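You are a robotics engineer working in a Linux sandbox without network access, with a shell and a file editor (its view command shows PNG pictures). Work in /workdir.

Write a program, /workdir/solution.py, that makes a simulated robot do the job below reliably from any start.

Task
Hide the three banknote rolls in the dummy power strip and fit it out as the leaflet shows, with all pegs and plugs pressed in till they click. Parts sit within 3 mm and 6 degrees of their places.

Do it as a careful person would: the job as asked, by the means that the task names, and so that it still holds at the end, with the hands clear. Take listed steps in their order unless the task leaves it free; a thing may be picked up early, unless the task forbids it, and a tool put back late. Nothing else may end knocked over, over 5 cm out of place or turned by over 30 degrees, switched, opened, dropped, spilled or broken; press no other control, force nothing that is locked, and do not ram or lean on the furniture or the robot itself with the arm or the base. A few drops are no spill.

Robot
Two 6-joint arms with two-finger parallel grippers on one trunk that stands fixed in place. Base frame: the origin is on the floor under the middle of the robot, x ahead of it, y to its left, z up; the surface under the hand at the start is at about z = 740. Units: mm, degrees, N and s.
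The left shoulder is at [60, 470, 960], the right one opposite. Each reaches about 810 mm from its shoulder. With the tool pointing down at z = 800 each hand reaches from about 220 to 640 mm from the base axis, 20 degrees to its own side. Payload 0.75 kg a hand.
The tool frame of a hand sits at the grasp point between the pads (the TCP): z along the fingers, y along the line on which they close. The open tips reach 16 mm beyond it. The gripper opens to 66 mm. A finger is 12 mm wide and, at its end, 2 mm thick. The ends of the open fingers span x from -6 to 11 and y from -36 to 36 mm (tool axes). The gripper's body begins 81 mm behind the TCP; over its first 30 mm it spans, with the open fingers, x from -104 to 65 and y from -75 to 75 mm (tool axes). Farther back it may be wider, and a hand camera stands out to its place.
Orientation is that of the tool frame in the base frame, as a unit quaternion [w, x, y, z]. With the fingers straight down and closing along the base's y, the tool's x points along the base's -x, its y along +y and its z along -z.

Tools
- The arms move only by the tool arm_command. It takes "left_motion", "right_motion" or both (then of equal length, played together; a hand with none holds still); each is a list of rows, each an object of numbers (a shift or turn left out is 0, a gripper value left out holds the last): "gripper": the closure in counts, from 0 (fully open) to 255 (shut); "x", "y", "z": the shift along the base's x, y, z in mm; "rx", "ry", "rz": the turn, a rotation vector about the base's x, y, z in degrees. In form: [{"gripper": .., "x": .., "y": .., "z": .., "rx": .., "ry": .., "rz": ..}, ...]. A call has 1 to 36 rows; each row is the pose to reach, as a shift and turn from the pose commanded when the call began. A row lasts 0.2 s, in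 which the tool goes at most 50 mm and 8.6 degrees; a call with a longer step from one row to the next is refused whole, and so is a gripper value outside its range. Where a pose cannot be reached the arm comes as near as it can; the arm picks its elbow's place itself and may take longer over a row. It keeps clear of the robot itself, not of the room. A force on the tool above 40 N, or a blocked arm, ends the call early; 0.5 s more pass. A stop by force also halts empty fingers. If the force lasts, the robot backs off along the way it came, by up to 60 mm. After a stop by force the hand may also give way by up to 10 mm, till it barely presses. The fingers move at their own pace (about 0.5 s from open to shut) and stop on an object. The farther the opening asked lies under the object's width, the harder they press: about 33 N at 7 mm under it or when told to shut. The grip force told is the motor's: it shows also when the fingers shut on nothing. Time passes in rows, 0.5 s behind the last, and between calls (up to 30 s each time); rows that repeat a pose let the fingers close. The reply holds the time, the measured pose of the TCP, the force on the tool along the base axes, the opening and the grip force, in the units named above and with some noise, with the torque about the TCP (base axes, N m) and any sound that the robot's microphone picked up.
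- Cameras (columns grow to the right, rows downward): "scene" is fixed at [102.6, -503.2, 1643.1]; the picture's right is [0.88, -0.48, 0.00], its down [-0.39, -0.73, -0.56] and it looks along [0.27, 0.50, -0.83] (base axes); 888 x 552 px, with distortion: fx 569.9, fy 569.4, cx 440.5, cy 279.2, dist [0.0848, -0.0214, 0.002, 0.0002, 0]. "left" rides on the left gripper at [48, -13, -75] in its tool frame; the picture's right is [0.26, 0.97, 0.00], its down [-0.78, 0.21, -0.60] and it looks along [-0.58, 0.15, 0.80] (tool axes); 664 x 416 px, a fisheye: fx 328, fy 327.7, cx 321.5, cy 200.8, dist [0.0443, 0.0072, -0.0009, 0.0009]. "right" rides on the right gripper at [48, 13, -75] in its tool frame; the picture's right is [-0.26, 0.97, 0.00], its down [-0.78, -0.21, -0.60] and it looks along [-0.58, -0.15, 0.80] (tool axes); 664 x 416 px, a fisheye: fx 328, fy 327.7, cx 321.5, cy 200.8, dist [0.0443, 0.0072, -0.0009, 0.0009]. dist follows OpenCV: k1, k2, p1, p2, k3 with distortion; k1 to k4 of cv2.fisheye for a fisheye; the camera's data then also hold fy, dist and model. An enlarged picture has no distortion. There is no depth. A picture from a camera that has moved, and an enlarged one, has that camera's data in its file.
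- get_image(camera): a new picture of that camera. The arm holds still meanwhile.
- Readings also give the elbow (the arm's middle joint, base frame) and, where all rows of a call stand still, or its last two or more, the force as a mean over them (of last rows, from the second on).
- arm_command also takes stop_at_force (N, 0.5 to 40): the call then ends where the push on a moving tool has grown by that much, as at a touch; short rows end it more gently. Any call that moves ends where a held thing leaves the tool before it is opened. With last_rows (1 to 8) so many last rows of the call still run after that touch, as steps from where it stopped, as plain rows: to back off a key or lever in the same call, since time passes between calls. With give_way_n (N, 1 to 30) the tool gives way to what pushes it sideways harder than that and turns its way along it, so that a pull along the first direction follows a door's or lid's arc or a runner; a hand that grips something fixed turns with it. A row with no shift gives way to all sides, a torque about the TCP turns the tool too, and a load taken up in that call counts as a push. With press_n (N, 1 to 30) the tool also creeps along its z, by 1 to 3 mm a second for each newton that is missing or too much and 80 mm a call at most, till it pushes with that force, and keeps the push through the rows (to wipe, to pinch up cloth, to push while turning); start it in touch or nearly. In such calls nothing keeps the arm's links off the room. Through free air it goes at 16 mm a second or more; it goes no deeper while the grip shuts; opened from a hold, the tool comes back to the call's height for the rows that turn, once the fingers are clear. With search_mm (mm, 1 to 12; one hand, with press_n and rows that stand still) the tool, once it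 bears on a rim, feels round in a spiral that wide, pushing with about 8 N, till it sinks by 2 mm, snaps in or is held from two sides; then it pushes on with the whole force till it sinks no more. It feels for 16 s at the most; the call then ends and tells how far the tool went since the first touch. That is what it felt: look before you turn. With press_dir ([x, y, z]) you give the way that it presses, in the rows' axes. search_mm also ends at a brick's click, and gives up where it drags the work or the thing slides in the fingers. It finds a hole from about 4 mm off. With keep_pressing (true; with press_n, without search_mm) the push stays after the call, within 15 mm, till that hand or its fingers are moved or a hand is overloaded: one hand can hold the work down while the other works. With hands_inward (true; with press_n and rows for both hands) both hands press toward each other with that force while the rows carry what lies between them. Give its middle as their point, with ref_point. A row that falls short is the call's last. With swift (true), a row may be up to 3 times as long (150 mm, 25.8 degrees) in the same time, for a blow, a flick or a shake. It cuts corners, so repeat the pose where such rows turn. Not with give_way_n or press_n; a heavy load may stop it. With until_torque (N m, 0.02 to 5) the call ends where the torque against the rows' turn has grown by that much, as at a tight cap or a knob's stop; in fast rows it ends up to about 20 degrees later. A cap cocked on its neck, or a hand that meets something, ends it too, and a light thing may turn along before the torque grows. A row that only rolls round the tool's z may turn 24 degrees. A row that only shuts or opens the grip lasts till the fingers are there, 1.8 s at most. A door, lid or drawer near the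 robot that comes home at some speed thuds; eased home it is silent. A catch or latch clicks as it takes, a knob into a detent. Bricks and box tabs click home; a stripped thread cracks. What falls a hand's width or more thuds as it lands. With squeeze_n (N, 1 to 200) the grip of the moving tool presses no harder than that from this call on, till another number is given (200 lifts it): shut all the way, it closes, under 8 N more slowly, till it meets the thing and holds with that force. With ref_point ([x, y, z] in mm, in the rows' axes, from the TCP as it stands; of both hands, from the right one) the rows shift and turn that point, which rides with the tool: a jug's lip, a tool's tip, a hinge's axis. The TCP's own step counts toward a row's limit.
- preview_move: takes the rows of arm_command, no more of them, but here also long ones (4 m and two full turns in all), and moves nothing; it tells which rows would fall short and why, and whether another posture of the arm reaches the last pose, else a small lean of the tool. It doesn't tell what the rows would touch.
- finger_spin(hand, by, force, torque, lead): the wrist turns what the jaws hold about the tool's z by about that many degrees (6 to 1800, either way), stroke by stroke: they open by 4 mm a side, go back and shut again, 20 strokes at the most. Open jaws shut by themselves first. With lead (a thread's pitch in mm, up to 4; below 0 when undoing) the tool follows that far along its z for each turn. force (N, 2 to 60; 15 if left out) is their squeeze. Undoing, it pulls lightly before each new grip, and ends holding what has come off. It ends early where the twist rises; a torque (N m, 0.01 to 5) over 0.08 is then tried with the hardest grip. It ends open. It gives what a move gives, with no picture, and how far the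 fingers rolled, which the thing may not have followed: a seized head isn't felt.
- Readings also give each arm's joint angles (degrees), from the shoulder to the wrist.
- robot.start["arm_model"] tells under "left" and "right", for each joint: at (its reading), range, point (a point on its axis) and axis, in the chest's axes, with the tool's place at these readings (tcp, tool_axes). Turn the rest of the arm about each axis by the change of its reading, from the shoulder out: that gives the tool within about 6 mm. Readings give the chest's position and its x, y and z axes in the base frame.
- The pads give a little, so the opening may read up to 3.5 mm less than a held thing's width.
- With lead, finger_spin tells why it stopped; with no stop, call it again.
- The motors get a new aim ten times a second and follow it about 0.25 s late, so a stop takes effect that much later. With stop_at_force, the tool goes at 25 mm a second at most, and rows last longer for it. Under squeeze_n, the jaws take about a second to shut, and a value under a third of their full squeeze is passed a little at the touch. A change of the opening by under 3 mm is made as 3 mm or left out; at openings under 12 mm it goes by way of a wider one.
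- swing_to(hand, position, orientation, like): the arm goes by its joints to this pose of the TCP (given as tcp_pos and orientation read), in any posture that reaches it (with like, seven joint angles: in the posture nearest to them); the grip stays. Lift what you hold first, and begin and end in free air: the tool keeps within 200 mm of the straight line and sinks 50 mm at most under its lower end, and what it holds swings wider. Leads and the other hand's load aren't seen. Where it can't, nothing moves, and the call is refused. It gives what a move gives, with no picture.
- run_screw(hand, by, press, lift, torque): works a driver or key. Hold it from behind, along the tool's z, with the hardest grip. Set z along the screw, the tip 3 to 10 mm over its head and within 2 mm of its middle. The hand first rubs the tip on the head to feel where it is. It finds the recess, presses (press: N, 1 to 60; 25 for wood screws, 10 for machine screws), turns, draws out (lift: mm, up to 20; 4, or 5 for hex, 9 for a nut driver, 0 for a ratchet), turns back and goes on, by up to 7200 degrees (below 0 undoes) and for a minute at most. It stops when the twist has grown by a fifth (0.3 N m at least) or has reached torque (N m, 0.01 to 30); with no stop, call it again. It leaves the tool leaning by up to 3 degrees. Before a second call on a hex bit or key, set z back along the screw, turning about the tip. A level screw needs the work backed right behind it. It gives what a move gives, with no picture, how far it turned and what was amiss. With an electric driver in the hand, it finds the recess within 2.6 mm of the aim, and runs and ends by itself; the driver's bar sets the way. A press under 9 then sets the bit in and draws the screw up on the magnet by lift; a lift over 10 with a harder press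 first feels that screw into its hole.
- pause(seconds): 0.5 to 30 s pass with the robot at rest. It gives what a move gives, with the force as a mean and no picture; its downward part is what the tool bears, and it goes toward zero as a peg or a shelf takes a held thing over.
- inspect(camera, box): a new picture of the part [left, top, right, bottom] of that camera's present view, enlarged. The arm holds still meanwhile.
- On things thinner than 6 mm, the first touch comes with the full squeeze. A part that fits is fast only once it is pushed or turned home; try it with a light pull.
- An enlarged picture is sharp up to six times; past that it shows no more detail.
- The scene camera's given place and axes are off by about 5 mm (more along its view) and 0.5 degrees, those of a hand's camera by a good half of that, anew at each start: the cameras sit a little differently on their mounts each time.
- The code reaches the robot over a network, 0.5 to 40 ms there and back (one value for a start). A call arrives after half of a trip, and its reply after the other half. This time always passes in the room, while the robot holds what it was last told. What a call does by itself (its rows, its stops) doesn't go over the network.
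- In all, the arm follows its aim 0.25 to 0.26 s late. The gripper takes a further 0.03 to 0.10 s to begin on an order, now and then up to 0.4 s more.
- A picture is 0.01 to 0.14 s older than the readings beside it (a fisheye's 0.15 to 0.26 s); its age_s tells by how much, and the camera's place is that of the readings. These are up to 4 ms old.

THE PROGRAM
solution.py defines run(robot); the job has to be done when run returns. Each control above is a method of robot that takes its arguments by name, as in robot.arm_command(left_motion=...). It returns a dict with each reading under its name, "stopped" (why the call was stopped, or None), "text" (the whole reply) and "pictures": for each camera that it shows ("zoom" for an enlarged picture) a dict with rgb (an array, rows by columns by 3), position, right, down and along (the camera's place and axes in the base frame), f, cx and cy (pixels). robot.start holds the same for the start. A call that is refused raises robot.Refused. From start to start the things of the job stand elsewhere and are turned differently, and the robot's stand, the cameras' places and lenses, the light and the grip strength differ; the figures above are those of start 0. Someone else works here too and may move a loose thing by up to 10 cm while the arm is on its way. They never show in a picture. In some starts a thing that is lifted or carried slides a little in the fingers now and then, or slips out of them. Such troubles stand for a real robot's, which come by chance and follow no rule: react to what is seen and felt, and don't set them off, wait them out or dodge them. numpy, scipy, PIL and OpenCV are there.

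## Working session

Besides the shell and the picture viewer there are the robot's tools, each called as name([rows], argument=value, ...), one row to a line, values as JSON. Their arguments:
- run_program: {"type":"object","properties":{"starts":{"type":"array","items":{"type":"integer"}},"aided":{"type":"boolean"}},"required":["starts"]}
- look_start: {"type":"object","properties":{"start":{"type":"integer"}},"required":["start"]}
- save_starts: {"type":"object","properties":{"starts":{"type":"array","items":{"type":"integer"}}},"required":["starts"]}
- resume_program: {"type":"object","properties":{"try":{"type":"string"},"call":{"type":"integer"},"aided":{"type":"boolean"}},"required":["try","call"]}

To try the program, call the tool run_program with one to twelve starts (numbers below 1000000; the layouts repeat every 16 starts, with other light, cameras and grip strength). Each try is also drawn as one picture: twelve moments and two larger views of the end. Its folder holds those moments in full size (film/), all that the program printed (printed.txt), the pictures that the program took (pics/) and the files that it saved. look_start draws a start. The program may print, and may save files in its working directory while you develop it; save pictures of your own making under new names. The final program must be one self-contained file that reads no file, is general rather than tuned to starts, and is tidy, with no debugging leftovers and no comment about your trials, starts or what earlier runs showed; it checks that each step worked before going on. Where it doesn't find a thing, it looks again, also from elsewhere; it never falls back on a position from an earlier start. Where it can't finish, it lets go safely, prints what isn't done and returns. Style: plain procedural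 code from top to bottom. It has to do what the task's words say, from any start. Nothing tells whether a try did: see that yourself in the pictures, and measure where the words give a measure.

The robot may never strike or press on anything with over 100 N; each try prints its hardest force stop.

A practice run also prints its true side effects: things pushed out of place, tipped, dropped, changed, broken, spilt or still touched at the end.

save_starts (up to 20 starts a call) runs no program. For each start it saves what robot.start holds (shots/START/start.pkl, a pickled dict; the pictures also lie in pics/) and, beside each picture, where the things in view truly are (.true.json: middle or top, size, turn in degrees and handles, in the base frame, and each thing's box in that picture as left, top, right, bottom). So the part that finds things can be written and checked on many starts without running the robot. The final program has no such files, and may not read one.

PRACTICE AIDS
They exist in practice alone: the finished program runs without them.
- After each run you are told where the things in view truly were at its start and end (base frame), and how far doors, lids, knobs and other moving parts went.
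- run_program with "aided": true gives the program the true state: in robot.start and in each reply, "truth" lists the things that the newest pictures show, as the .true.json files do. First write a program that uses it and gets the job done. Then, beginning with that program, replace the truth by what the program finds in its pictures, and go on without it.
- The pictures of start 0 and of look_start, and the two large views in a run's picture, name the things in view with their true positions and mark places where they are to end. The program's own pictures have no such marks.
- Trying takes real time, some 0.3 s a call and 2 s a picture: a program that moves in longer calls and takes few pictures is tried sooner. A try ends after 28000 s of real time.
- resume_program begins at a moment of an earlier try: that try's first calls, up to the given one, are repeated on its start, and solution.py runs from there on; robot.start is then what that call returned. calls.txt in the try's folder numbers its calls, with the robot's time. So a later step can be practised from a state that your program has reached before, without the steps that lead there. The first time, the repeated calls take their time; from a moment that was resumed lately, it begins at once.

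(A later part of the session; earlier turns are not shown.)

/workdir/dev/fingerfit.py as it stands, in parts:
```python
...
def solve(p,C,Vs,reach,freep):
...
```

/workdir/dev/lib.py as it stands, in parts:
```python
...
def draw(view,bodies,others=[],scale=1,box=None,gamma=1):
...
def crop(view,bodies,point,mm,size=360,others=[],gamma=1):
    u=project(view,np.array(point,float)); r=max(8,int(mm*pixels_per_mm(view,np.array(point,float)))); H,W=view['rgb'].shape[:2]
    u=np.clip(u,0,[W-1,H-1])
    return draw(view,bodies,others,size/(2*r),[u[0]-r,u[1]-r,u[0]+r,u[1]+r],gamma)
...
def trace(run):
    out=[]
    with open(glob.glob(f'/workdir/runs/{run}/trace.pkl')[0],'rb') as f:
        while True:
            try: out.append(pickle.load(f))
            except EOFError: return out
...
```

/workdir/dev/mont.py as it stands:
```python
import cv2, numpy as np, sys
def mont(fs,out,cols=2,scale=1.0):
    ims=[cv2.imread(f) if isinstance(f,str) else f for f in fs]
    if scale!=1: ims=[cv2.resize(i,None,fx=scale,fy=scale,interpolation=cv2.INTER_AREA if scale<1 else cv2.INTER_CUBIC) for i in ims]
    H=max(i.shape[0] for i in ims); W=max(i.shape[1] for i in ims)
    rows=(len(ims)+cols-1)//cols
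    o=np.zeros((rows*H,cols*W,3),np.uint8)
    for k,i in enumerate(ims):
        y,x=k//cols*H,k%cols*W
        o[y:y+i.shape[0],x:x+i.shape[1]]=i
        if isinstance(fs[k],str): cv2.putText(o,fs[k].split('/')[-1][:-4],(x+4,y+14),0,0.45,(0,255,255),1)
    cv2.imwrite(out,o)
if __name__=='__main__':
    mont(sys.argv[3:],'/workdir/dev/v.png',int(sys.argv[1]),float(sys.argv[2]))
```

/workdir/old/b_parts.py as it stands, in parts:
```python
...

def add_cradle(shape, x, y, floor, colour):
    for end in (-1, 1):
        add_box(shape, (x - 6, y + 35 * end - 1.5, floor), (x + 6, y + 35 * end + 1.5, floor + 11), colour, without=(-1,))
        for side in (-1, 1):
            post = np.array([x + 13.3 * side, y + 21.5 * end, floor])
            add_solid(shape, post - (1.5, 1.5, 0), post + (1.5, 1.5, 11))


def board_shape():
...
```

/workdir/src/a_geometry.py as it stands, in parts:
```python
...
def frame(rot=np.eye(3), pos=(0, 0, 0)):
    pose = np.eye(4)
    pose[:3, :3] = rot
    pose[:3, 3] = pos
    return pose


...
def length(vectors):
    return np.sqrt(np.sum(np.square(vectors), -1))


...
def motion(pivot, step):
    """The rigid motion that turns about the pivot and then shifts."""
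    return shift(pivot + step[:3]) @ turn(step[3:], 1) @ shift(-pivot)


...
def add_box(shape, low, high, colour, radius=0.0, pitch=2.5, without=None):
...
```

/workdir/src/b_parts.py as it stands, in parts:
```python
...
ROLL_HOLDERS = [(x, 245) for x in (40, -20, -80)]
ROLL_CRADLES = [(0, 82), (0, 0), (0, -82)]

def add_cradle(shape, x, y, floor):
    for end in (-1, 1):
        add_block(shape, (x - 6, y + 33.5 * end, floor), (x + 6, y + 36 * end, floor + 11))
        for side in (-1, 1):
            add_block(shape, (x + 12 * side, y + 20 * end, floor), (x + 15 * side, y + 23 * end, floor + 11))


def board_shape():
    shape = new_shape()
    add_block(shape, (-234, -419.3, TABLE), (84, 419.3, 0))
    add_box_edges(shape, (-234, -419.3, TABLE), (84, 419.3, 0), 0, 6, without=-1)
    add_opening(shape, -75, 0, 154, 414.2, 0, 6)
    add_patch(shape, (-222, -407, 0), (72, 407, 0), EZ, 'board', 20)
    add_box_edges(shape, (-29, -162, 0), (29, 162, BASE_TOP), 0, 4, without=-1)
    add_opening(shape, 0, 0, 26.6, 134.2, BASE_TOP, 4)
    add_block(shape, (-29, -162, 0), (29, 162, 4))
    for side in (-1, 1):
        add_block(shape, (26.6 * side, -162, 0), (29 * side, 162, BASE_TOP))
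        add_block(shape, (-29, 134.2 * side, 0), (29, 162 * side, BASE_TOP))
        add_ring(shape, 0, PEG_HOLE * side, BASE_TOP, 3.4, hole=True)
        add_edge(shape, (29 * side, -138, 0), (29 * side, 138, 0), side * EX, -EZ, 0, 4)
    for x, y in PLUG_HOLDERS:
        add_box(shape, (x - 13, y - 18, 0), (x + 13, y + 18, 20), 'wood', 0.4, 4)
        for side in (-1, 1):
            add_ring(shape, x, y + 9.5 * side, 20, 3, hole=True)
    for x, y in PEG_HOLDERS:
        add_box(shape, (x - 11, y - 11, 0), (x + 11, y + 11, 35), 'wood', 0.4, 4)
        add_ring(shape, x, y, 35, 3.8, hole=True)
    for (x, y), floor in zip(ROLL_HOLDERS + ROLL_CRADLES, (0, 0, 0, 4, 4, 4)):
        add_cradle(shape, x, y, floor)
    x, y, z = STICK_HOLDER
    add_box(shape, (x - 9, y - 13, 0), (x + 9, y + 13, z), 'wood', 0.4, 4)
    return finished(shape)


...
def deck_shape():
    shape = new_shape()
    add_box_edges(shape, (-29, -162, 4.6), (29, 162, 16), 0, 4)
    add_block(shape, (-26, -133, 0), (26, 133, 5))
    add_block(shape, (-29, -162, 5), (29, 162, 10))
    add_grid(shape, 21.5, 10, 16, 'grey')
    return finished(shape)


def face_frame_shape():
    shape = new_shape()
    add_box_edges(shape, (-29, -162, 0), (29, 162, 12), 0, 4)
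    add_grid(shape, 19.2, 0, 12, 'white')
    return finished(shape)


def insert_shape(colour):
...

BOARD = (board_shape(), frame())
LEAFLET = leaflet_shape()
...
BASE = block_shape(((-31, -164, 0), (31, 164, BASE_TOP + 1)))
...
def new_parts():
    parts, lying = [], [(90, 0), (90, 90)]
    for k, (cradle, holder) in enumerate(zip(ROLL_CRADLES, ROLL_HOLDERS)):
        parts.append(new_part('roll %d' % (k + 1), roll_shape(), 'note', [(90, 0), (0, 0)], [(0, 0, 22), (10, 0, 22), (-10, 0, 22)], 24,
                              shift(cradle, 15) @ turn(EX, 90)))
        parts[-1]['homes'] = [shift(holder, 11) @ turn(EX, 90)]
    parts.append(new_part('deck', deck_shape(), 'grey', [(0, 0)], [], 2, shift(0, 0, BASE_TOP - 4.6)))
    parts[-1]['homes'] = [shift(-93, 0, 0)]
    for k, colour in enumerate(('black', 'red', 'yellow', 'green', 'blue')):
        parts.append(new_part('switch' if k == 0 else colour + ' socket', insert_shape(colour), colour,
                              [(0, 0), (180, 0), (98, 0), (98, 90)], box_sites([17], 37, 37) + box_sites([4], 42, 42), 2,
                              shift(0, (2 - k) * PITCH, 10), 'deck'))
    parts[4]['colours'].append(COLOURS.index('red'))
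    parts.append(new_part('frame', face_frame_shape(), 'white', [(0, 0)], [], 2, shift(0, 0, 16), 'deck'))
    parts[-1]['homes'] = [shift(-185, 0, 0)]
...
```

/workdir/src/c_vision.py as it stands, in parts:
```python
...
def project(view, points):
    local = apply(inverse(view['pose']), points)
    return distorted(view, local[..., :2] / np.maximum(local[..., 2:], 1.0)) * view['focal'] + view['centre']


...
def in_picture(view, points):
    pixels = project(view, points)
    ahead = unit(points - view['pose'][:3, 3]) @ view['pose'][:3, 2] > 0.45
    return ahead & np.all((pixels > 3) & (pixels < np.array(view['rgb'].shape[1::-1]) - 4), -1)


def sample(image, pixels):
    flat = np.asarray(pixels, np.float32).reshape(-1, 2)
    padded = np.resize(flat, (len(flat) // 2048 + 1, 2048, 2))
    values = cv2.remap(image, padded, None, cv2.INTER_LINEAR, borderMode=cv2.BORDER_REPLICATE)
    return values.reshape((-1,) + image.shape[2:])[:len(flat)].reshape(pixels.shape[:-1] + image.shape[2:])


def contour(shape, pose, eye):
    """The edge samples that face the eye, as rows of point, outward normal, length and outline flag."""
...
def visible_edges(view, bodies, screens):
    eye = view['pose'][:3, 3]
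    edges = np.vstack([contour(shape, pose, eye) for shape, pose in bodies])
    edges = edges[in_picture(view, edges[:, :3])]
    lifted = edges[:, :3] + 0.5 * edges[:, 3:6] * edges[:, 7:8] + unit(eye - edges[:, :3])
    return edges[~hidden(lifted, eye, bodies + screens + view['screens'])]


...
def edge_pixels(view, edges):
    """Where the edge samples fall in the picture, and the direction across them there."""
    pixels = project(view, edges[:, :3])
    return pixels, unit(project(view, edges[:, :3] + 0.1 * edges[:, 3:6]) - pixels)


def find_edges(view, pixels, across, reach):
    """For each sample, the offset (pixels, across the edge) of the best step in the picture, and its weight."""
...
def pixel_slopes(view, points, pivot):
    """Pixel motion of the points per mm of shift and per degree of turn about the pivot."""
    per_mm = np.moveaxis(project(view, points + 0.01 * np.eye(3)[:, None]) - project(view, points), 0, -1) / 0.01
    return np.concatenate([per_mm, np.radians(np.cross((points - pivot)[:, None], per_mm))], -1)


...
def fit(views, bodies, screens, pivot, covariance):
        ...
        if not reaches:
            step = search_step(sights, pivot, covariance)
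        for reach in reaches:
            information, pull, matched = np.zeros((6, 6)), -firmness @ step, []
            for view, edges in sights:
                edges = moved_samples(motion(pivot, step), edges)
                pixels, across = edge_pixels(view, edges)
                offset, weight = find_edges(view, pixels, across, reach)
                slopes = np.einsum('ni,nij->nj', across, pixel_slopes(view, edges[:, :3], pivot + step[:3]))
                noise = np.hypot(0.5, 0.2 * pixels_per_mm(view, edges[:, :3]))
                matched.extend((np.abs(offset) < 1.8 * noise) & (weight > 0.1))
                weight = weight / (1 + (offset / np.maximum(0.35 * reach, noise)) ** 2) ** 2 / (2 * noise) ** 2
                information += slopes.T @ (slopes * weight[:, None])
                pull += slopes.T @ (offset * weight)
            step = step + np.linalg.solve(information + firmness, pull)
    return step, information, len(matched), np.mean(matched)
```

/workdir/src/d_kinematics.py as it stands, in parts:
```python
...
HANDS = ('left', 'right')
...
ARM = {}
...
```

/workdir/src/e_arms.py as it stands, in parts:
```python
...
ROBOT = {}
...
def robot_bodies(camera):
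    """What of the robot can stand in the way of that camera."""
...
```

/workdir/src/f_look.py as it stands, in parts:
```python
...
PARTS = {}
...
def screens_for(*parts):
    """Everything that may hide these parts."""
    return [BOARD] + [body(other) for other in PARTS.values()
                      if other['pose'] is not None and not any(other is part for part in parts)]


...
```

View /workdir/runs/015_start1/film.png

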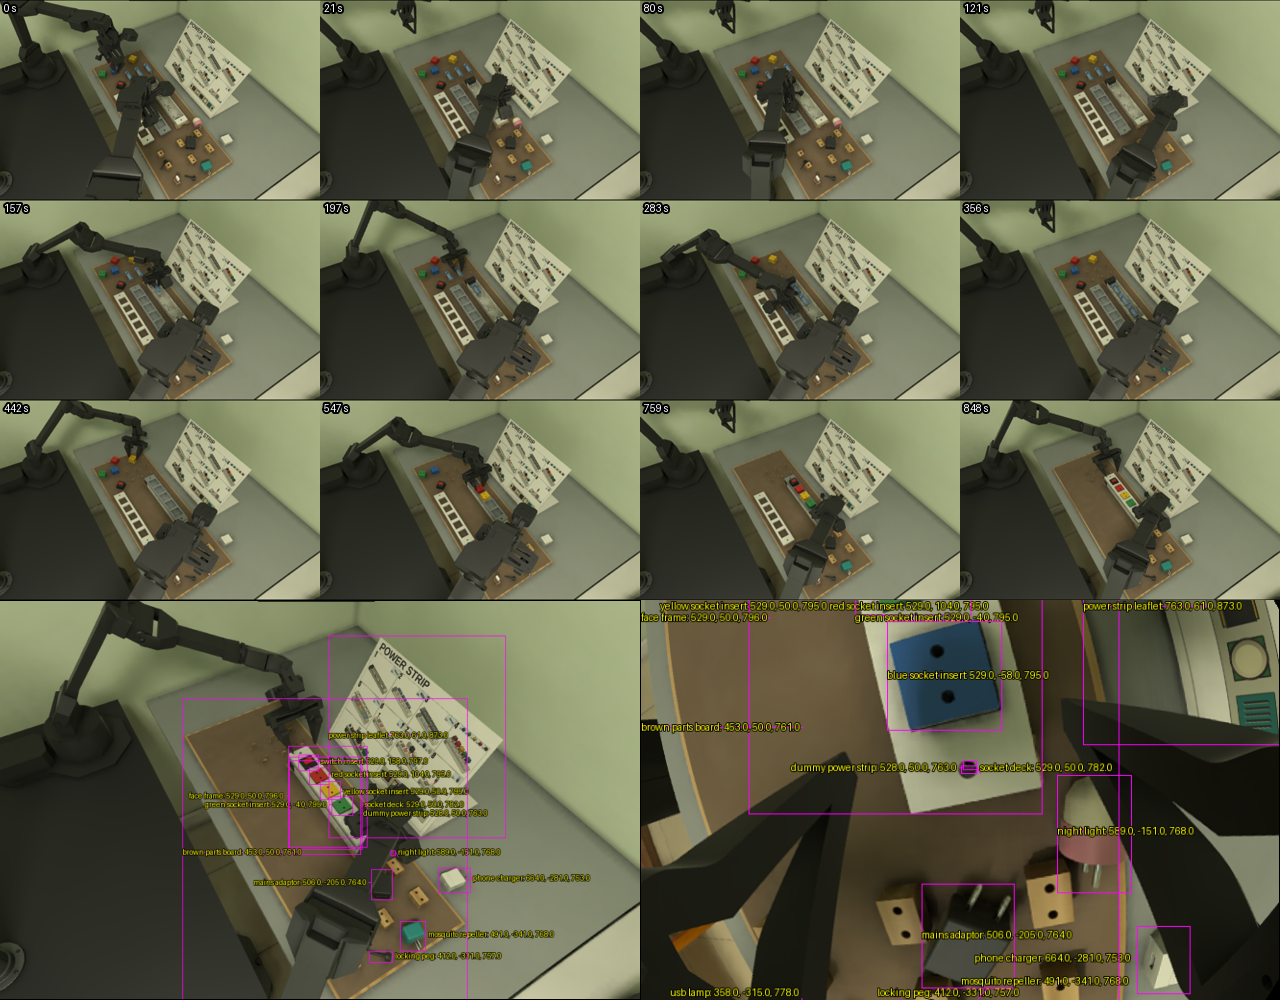

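```bash
cd /workdir/dev && export OMP_NUM_THREADS=1 OPENBLAS_NUM_THREADS=1 && cat >> lib.py <<'EOF'
def full(r):
    """Restore the whole state of a snapshot and return its view."""
    if not PARTS: PARTS.update(new_parts())
    for n,p in r['parts'].items(): PARTS[n].update(p)
    for h in HANDS: ARM[h]=dict(r['arms'][h],load=PARTS.get(r['arms'][h]['load']))
    ROBOT.update(r['robot']); ROBOT.pop('heights',None)
    if r['view'] is None: return None
    v=dict(r['view']); v['rgb']=cv2.imdecode(v.pop('png'),1).astype(np.float32); v['screens']=robot_bodies(v['camera'])
    return v
def overlay(r,scale=1,box=None,gamma=.75):
    v=full(r); im=draw(v,screens_for(),[],scale,box,gamma)
    cv2.putText(im,'#%d %s %s %s'%(r['call'],r['tag'],r.get('name',''),v['camera']),(4,14),0,.5,(0,255,0),1); return im
EOF
cat > sh.py <<'EOF'
from lib import *
# sh.py run name [tags] [indices] [scale]
R=[r for r in trace(sys.argv[1]) if r['view'] is not None and sys.argv[2] in r.get('name',r['tag'])]
print([(i,r['call'],r['tag'],r['view']['camera'][0]) for i,r in enumerate(R)])
idx=eval(sys.argv[3]); sc=float(sys.argv[4]) if len(sys.argv)>4 else 1; box=eval(sys.argv[5]) if len(sys.argv)>5 else None
ims=[overlay(R[i],sc,box) for i in idx]
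mont(ims,'v.png',max(1,1340//ims[0].shape[1]),1)
EOF
python sh.py 015_start0 deck "[0,1,4,5,10,11]"; python -c "
from lib import *
r=trace('015_start1')[-1]; print(r['truth'])"
```

```text
[(0, 189, 'take', 'l'), (1, 190, 'take', 'r'), (2, 197, 'take', 'l'), (3, 198, 'take', 'r'), (4, 208, 'load', 'l'), (5, 209, 'load', 'r'), (6, 212, 'load', 'l'), (7, 213, 'load', 'r'), (8, 218, 'load', 'l'), (9, 219, 'load', 'r'), (10, 223, 'load', 'l'), (11, 224, 'load', 'r'), (12, 235, 'load', 'l'), (13, 236, 'load', 'r'), (14, 257, 'load', 'l'), (15, 258, 'load', 'r'), (16, 289, 'load', 'l'), (17, 290, 'load', 'r'), (18, 321, 'load', 'l'), (19, 322, 'load', 'r'), (20, 335, 'load', 'l'), (21, 336, 'load', 'r'), (22, 340, 'seat', 'l'), (23, 341, 'seat', 'r')]
[{'name': 'blue banknote roll', 'centre': [528.0, 132.0, 763.0], 'size': [22.0, 22.0, 65.0], 'yaw': 180.0, 'tilt': 90, 'foot_top_z': [752.0, 774.0]}, {'name': 'blue banknote roll', 'centre': [528.0, 49.0, 763.0], 'size': [22.0, 22.0, 65.0], 'yaw': 180.0, 'tilt': 90, 'foot_top_z': [752.0, 774.0]}, {'name': 'blue banknote roll', 'centre': [528.0, -33.0, 763.0], 'size': [22.0, 22.0, 65.0], 'yaw': 0.0, 'tilt': 90, 'foot_top_z': [752.0, 774.0]}, {'name': 'socket deck', 'centre': [529.0, 50.0, 782.0], 'size': [324.0, 58.0, 16.0], 'yaw': -90.0, 'tilt': 0, 'foot_top_z': [774.0, 790.0]}, {'name': 'switch insert', 'centre': [529.0, 158.0, 797.0], 'size': [42.0, 42.0, 28.0], 'yaw': 90.0, 'tilt': 0, 'foot_top_z': [783.0, 811.0]}, {'name': 'red socket insert', 'centre': [529.0, 104.0, 795.0], 'size': [42.0, 42.0, 24.0], 'yaw': -90.0, 'tilt': 0, 'foot_top_z': [783.0, 807.0]}, {'name': 'yellow socket insert', 'centre': [529.0, 50.0, 795.0], 'size': [42.0, 42.0, 24.0], 'yaw': -90.0, 'tilt': 0, 'foot_top_z': [783.0, 807.0]}, {'name': 'green socket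 insert', 'centre': [529.0, -4.0, 795.0], 'size': [42.0, 42.0, 24.0], 'yaw': 90.0, 'tilt': 0, 'foot_top_z': [783.0, 807.0]}, {'name': 'blue socket insert', 'centre': [529.0, -58.0, 795.0], 'size': [42.0, 42.0, 24.0], 'yaw': 90.0, 'tilt': 0, 'foot_top_z': [783.0, 807.0]}, {'name': 'face frame', 'centre': [529.0, 50.0, 796.0], 'size': [324.0, 58.0, 12.0], 'yaw': -90.0, 'tilt': 0, 'foot_top_z': [790.0, 802.0]}, {'name': 'locking peg', 'centre': [412.0, -331.0, 757.0], 'size': [18.0, 18.0, 45.0], 'yaw': -136.0, 'tilt': 90, 'foot_top_z': [747.0, 767.0]}, {'name': 'phone charger', 'centre': [664.0, -281.0, 753.0], 'size': [36.0, 26.0, 61.0], 'yaw': -97.0, 'tilt': 90, 'foot_top_z': [740.0, 766.0]}, {'name': 'mains adaptor', 'centre': [506.0, -205.0, 764.0], 'size': [42.0, 32.0, 67.0], 'yaw': -35.0, 'tilt': 90, 'foot_top_z': [748.0, 780.0]}, {'name': 'night light', 'centre': [589.0, -151.0, 768.0], 'size': [40.0, 40.0, 61.0], 'yaw': -11.0, 'tilt': 90, 'foot_top_z': [747.0, 789.0]}, {'name': 'mosquito repeller', 'centre': [491.0, -341.0, 768.0], 'size': [40.0, 40.0, 49.0], 'yaw': -42.0, 'tilt': 90, 'foot_top_z': [748.0, 788.0]}, {'name': 'usb lamp', 'centre': [358.0, -315.0, 778.0], 'size': [18.0, 9.0, 57.0], 'yaw': -90.0, 'tilt': 0, 'foot_top_z': [749.0, 807.0]}]
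```

View /workdir/dev/v.png

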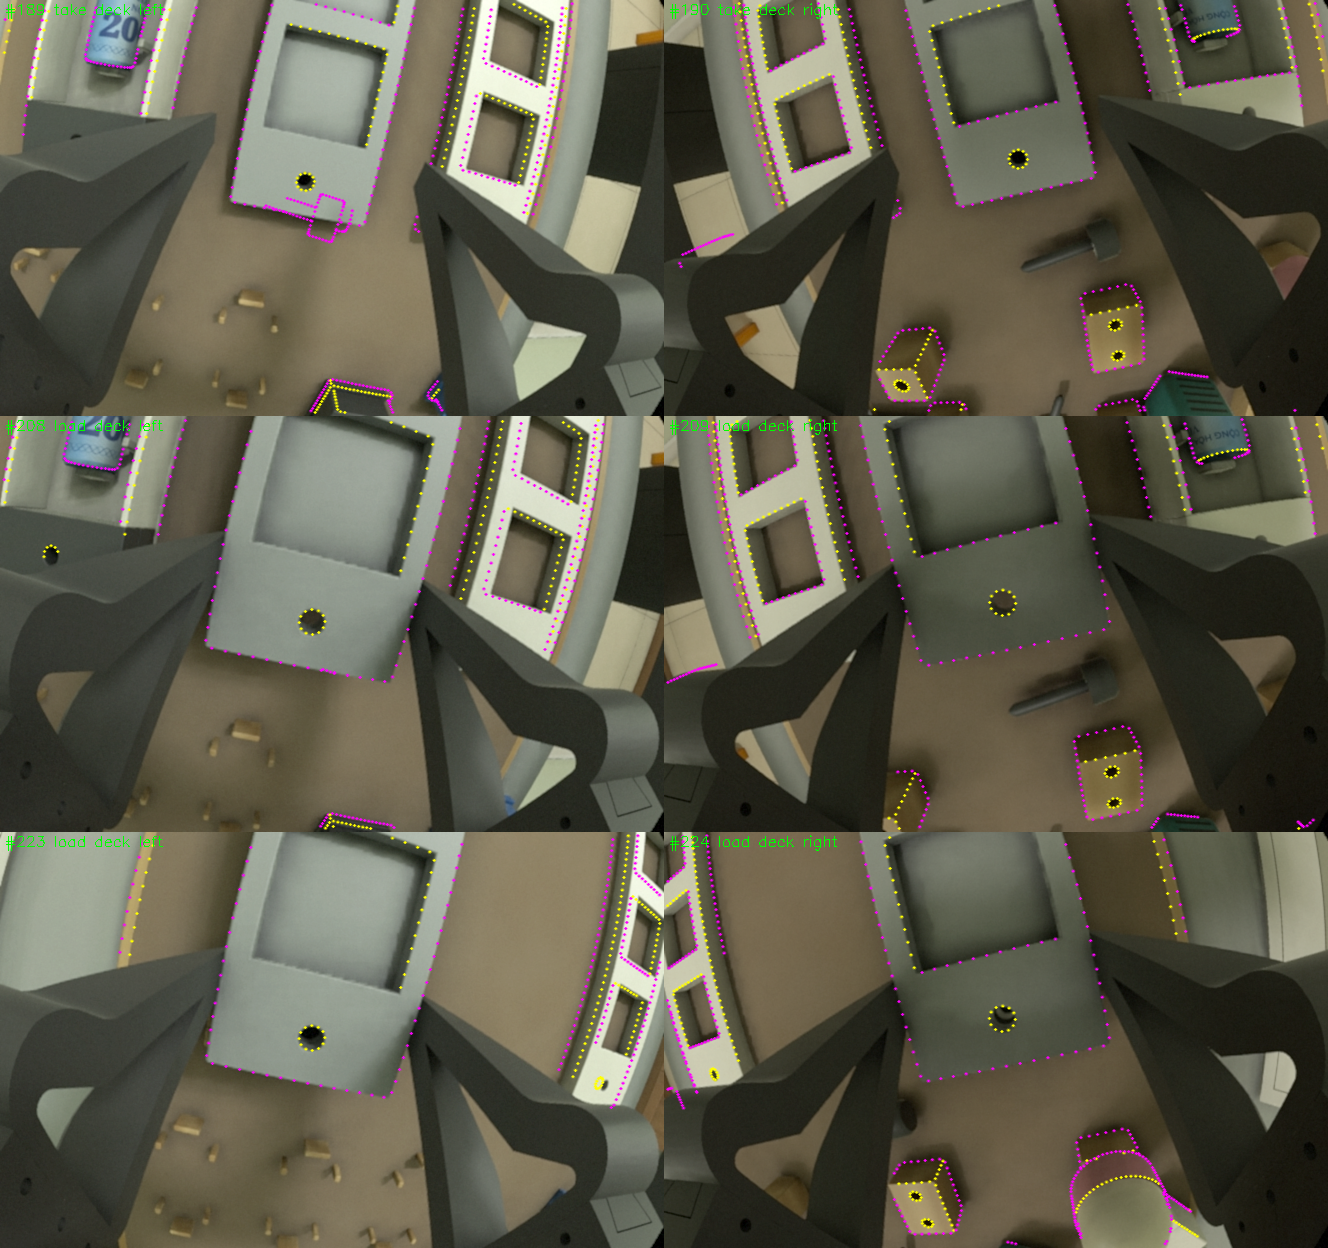

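```bash
cd /workdir/dev && export OMP_NUM_THREADS=1 OPENBLAS_NUM_THREADS=1 && cat > t.py <<'EOF'
from lib import *
R=[r for r in trace('015_start1') if r['view'] is not None]
def ortho(v,x0,x1,y0,y1,z,s=5):
    X,Y=np.meshgrid(np.arange(x1,x0,-1/s),np.arange(y1,y0,-1/s),indexing='ij')
    P=np.stack([X,Y,X*0+z],-1); return (255*(sample(v['rgb'],project(v,P))[...,::-1]/255)**.7).astype(np.uint8)
c=[]
for i,r in enumerate(R):
    v=full(r); p=np.array([-20,245,5.])
    if r['call']>130 and in_picture(v,p[None])[0]: c.append((length(v['pose'][:3,3]-p),i,r['call'],r['tag'],r['name'],v['pose'][:3,3].round(0)))
c.sort(); 
for x in c[:8]: print(x)
ims=[]
for x in (c[0],c[3],c[7]):
    v=full(R[x[1]]); ims.append(crop(v,[],[-20,245,5],50,440,gamma=.7))
v=full(R[[i for i,r in enumerate(R) if r.get('name')=='roll 2' and r['tag']=='take'][1]]); ims.append(crop(v,[],[40,245,5],50,440,gamma=.7)); ims.append(crop(v,[],[-20,245,5],50,440,gamma=.7))
v=full(R[[i for i,r in enumerate(R) if r.get('name')=='roll 1' and r['tag']=='load'][2]]); ims.append(crop(v,[BOARD],[0,0,5],60,440,gamma=1))
mont(ims,'v.png',3,1)
EOF
python t.py
```

```text
(np.float64(174.4033421886968), 35, 195, 'take', 'deck', array([-81., 127., 119.]))
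(np.float64(175.84477530767612), 45, 229, 'load', 'deck', array([ 11., 127., 131.]))
(np.float64(182.26964668786462), 43, 218, 'load', 'deck', array([ 12., 126., 140.]))
(np.float64(182.6425289458265), 37, 203, 'load', 'deck', array([-82., 126., 129.]))
(np.float64(185.11236698962762), 109, 533, 'load', 'frame', array([ 14., 127., 144.]))
(np.float64(185.76712562454836), 80, 405, 'load', 'switch', array([ 41., 124., 132.]))
(np.float64(188.86406760627239), 41, 213, 'load', 'deck', array([ 12., 126., 148.]))
(np.float64(189.76803859280292), 33, 190, 'take', 'deck', array([-83., 130., 142.]))
```

View /workdir/dev/v.png

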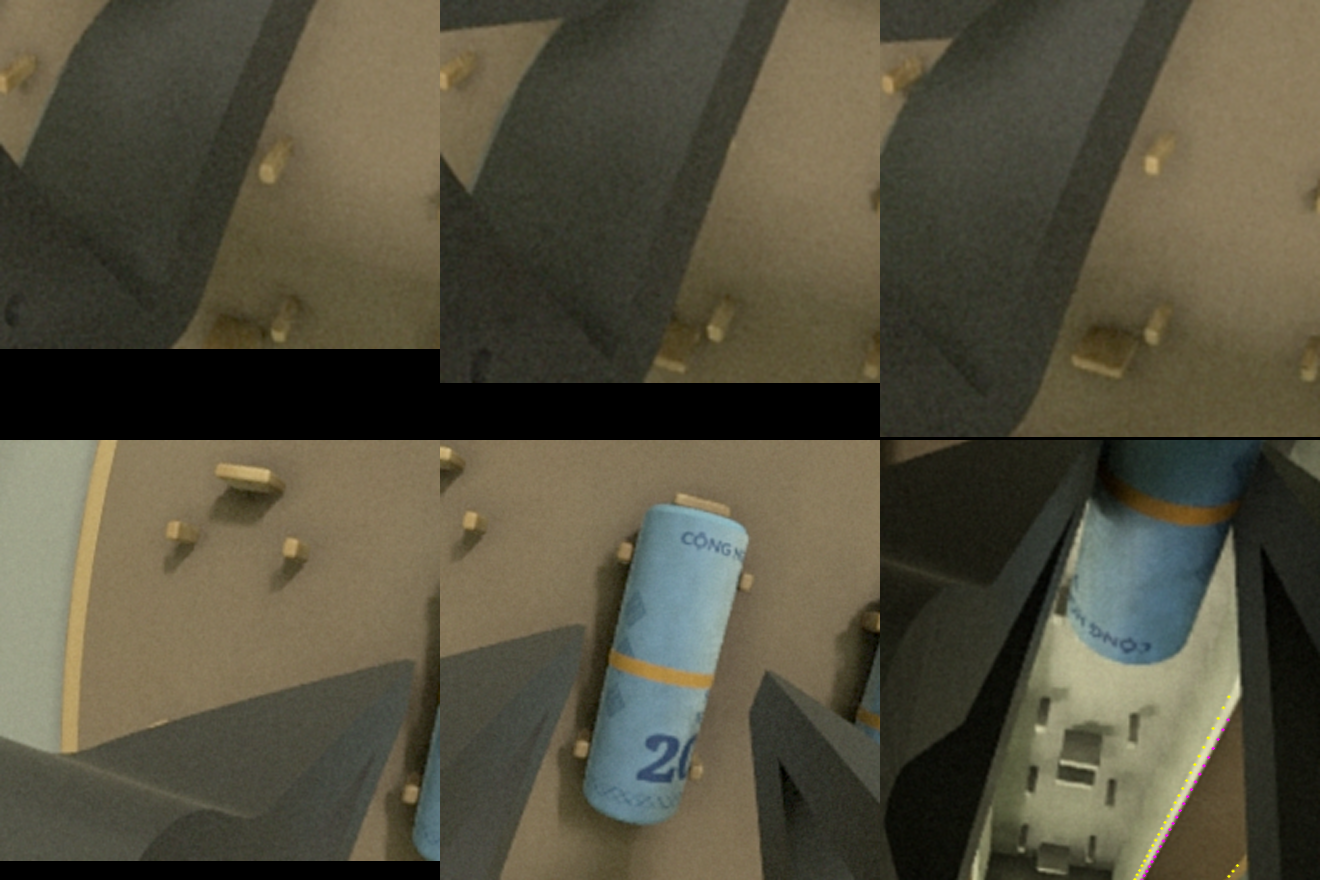

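```bash
cd /workdir && python - <<'EOF'
p='/workdir/src/b_parts.py'; s=open(p).read()
a=s.index("def add_cradle"); b=s.index("def board_shape")
s=s[:a]+'''def add_cradle(shape, x, y, floor, colour):
    for end in (-1, 1):
        for centre, half in (((0, 35.1), (6.01, 1.51)), ((-13.5, 21.01), (1.52, 1.52)), ((13.5, 21.01), (1.52, 1.52))):
            middle = np.array([x + centre[0], y + end * centre[1]])
            add_box(shape, np.r_[middle - half, floor], np.r_[middle + half, floor + 10.01], colour, 0, 3, without=-1)


'''+s[b:]
s=s.replace("""    for (x, y), floor in zip(ROLL_HOLDERS + ROLL_CRADLES, (0, 0, 0, 4, 4, 4)):
        add_cradle(shape, x, y, floor)
""","""    for holder, cradle in zip(ROLL_HOLDERS, ROLL_CRADLES):
        add_cradle(shape, *holder, 0, 'wood')
        add_cradle(shape, *cradle, 4, 'white')
""")
s=s.replace("(-29, -162, 4.6), (29, 162, 16)","(-29, -162, 4), (29, 162, 16)").replace("BASE_TOP - 4.6","BASE_TOP - 4")
open(p,'w').write(s)
EOF
cd dev && cat > bundle.py <<'EOF'
from lib import *
from scipy.spatial import cKDTree
SRC=open('/workdir/src/b_parts.py').read()
def builder(params,expr):
    """params: list of (context, literal): the literal inside each occurrence of context is varied."""
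    s=SRC[:SRC.index('BOARD = (board_shape')]
    for k,(ctx,lit) in enumerate(params):
        ctxs=[ctx] if isinstance(ctx,str) else ctx
        for c in ctxs:
            assert c in s,c
            s=s.replace(c,c.replace(lit,'P[%d]'%k))
    def build(P):
        g=dict(globals(),P=P); exec(s,g); return eval(expr,g)
    return build,np.array([float(l) for _,l in params])
def bundle(params,expr,items,iters=4,prior=1.0):
    """items: (view, pose, screens)"""
    build,p=builder(params,expr); p0=p.copy(); items=[list(x) for x in items]; n=len(p)
    for it in range(iters):
        S=build(p); Ss=[build(p+.003*e) for e in np.eye(n)]; H=np.eye(n)/prior**2; g=(p0-p)/prior**2; back=[]; res=[]
        for x in items:
            v,pose,screens=x; eye=v['pose'][:3,3]; e=visible_edges(v,[(S,pose)],screens)
            if len(e)<15: back.append(None); continue
            px,ac=edge_pixels(v,e); off,w=find_edges(v,px,ac,(5,3.5,2.5,2)[min(it,3)]); piv=e[:,:3].mean(0)
            A=np.einsum('ni,nij->nj',ac,pixel_slopes(v,e[:,:3],piv)); B=[]
            for s in Ss:
                c=contour(s,pose,eye)[:,:3]; d,j=cKDTree(c).query(e[:,:3]); B.append(np.where(d<.012,np.sum((project(v,c[j])-px)*ac,1)/.003,0))
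            B=np.array(B).T; w=w/(1+(off/(1.5 if it<2 else .7))**2)**2; res+=list(off[w>.3])
            Haa=A.T@(A*w[:,None])+np.eye(6)*.3; Hab=A.T@(B*w[:,None]); ga=A.T@(off*w); Hi=np.linalg.inv(Haa)
            H+=B.T@(B*w[:,None])-Hab.T@Hi@Hab; g+=B.T@(off*w)-Hab.T@Hi@ga; back.append((Hi,Hab,ga,piv))
        dp=np.linalg.solve(H,g); p=p+dp
        for x,b in zip(items,back):
            if b: x[1]=motion(b[3],b[0]@(b[2]-b[1]@dp))@x[1]
    print(expr,len(items),'views, rms %.2f'%np.std(res))
    for (c,l),x,s in zip(params,p,np.sqrt(np.diag(np.linalg.inv(H)))): print('   %-45s %s -> %.2f (+-%.2f)'%(str(c)[:45],l,x,s))
    return build(p),items
def views(runs,test):
    for run in runs:
        for r in trace(run):
            if r['view'] is not None and test(r): yield r,full(r)
EOF
cat > t.py <<'EOF'
from bundle import *
it=[(v,frame(),screens_for()[1:]) for r,v in views(['015_start1','015_start0'],lambda r:r['tag']!='load' or r['call']%3==0)][::2]
S,it=bundle([('(0, 35.1)','35.1'),('(6.01,','6.01'),(' 1.51)','1.51'),('13.5,','13.5'),(' 21.01)','21.01'),('(1.52, 1.52)','1.52'),('floor + 10.01','10.01'),
 (['0, 0, 26.6,','(26.6 * side'],'26.6'),([', 134.2, BASE','134.2 * side'],'134.2'),('BASE_TOP, 3.4','3.4'),(['(-234, -419.3'],'234'),(['(84, 419.3'],'84'),('419.3','419.3'),('-75, 0, 154','75'),(', 0, 154','154'),('414.2','414.2'),('PEG_HOLE = 148.0','148.0')],'board_shape()',it)
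mont([draw(v,[(S,P)],sc,gamma=.75) for v,P,sc in it[3::len(it)//4][:4]],'v.png',2,1)
EOF
export OMP_NUM_THREADS=1 OPENBLAS_NUM_THREADS=1; time python t.py
```

```text
board_shape() 49 views, rms 0.25
   (0, 35.1)                                     35.1 -> 35.05 (+-0.04)
   (6.01,                                        6.01 -> 5.71 (+-0.04)
    1.51)                                        1.51 -> 1.23 (+-0.03)
   13.5,                                         13.5 -> 13.19 (+-0.02)
    21.01)                                       21.01 -> 21.60 (+-0.04)
   (1.52, 1.52)                                  1.52 -> 1.28 (+-0.02)
   floor + 10.01                                 10.01 -> 10.89 (+-0.08)
   ['0, 0, 26.6,', '(26.6 * side']               26.6 -> 26.66 (+-0.03)
   [', 134.2, BASE', '134.2 * side']             134.2 -> 134.14 (+-0.07)
   BASE_TOP, 3.4                                 3.4 -> 3.34 (+-0.08)
   ['(-234, -419.3']                             234 -> 234.75 (+-0.18)
   ['(84, 419.3']                                84 -> 84.16 (+-0.07)
   419.3                                         419.3 -> 419.41 (+-0.29)
   -75, 0, 154                                   75 -> 75.18 (+-0.10)
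   , 0, 154                                      154 -> 154.21 (+-0.09)
   414.2                                         414.2 -> 414.37 (+-0.28)
   PEG_HOLE = 148.0                              148.0 -> 148.11 (+-0.13)
real	0m11.685s
user	0m11.275s
sys	0m0.400s
```

View /workdir/dev/v.png

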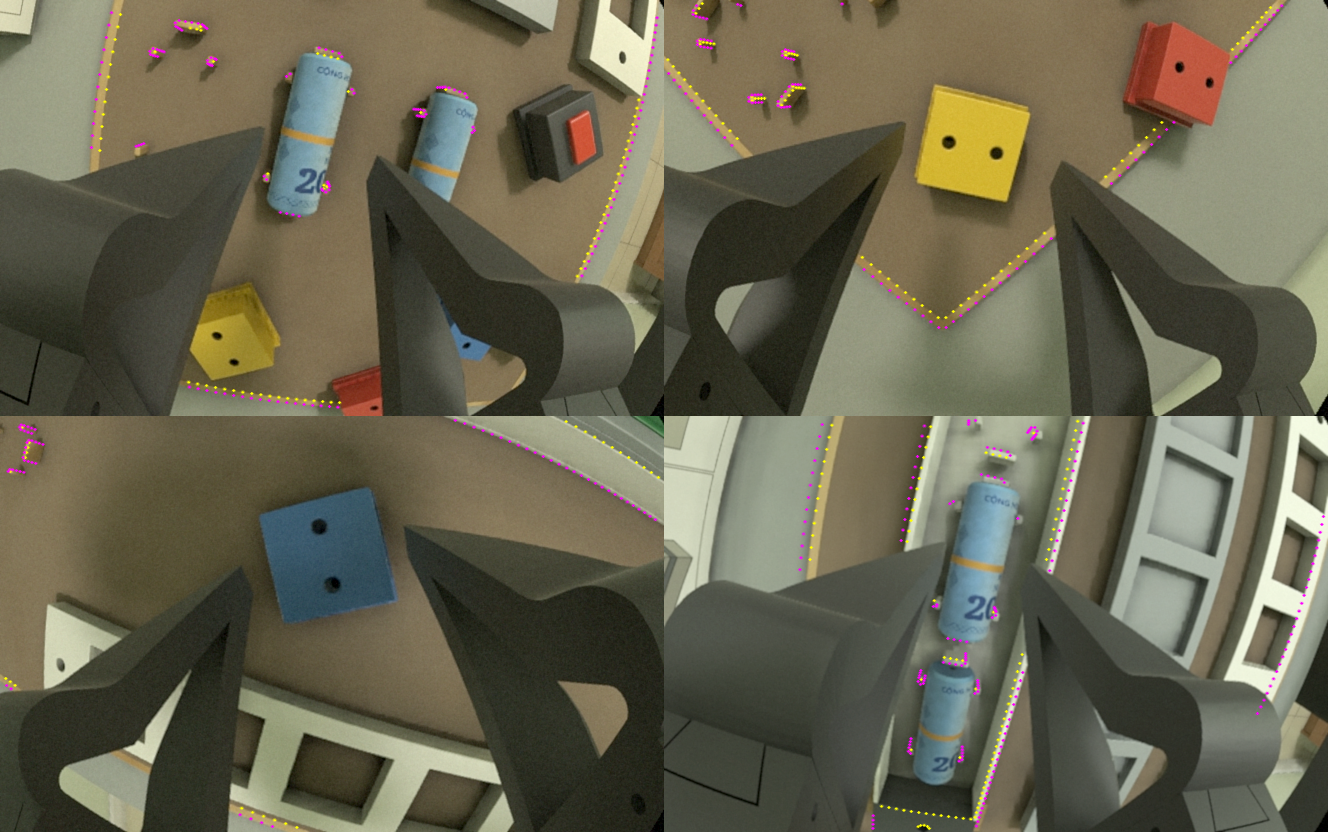

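```bash
cd /workdir && python - <<'EOF'
p='/workdir/src/b_parts.py'; s=open(p).read()
s=s.replace("(((0, 35.1), (6.01, 1.51)), ((-13.5, 21.01), (1.52, 1.52)), ((13.5, 21.01), (1.52, 1.52)))","(((0, 35), (5.7, 1.2)), ((-13.2, 21.6), (1.2, 1.2)), ((13.2, 21.6), (1.2, 1.2)))").replace("floor + 10.01","floor + 11")
s=s.replace("-234, -419.3","-234.5, -419.4").replace("84, 419.3","84.2, 419.4").replace("-75, 0, 154, 414.2","-75.1, 0, 154.2, 414.3")
open(p,'w').write(s)
EOF
cd dev; cat > t.py <<'EOF'
from bundle import *
runs=['015_start1','015_start0']
def items(test):
    return [(v,PARTS[r['name']]['pose'],screens_for(PARTS[r['name']])) for r,v in views(runs,lambda r:test(r.get('name','')))]
out=[]
it=items(lambda n:n=='deck')[:24]+[(v,PARTS['deck']['pose'],screens_for(PARTS['deck'])) for r,v in views(runs[:1],lambda r:'socket' in r.get('name','') or r.get('name') in('roll 3','switch'))][::2]
S,it=bundle([('(-29, -162, 4), (29, 162, 16), 0','4'),('shape, 21.5','21.5'),('top, 3.7','3.7'),('PEG_HOLE = 148.0','148.0')],'deck_shape()',it); out+=[draw(v,[(S,P)],sc,gamma=.75) for v,P,sc in it[-22:-21]]
it=items(lambda n:'socket' in n)
S,it=bundle([(['(21, 21, 6)','-18.5, 6)'],'6'),('18.5','18.5'),('23.5','23.5'),('2.45','2.45')],'insert_shape("red")',it); out+=[draw(v,[(S,P)],sc,2,(160,60,492,268),gamma=.75) for v,P,sc in it[4:5]]
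it=items(lambda n:'switch' in n)
S,it=bundle([(['(21, 21, 6)','-18.5, 6)'],'6'),('18.5','18.5'),('23.5','23.5'),(['(-12, -8,','(12, 8,'],'12'),([' -8, 22.5',' 8, 27.6'],'8'),('27.6','27.6')],'insert_shape("black")',it); out+=[draw(v,[(S,P)],sc,2,(160,60,492,268),gamma=.75) for v,P,sc in it[4:5]]
it=items(lambda n:n=='frame')+[(v,PARTS['frame']['pose'],screens_for(PARTS['frame'])) for r,v in views(runs[:1],lambda r:r.get('name') in('deck','switch'))][::2]
S,it=bundle([('shape, 19.2','19.2'),('top, 3.7','3.7'),('PEG_HOLE = 148.0','148.0')],'face_frame_shape()',it); out+=[draw(v,[(S,P)],sc,gamma=.75) for v,P,sc in it[13:14]]
mont(out,'v.png',2,1)
EOF
export OMP_NUM_THREADS=1 OPENBLAS_NUM_THREADS=1; time python t.py
```

```text
deck_shape() 56 views, rms 0.23
   (-29, -162, 4), (29, 162, 16), 0              4 -> 4.43 (+-0.08)
   shape, 21.5                                   21.5 -> 21.61 (+-0.01)
   top, 3.7                                      3.7 -> 3.71 (+-0.02)
   PEG_HOLE = 148.0                              148.0 -> 148.15 (+-0.03)
insert_shape("red") 40 views, rms 0.27
   ['(21, 21, 6)', '-18.5, 6)']                  6 -> 5.96 (+-0.18)
   18.5                                          18.5 -> 18.46 (+-0.02)
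   23.5                                          23.5 -> 23.34 (+-0.17)
   2.45                                          2.45 -> 2.56 (+-0.01)
insert_shape("black") 8 views, rms 0.28
   ['(21, 21, 6)', '-18.5, 6)']                  6 -> 6.27 (+-0.25)
   18.5                                          18.5 -> 18.34 (+-0.04)
   23.5                                          23.5 -> 23.69 (+-0.26)
   ['(-12, -8,', '(12, 8,']                      12 -> 12.07 (+-0.12)
   [' -8, 22.5', ' 8, 27.6']                     8 -> 7.83 (+-0.08)
   27.6                                          27.6 -> 28.14 (+-0.31)
face_frame_shape() 28 views, rms 0.20
   shape, 19.2                                   19.2 -> 19.23 (+-0.02)
   top, 3.7                                      3.7 -> 3.73 (+-0.03)
   PEG_HOLE = 148.0                              148.0 -> 148.15 (+-0.04)
real	0m5.626s
user	0m5.181s
sys	0m0.432s
```

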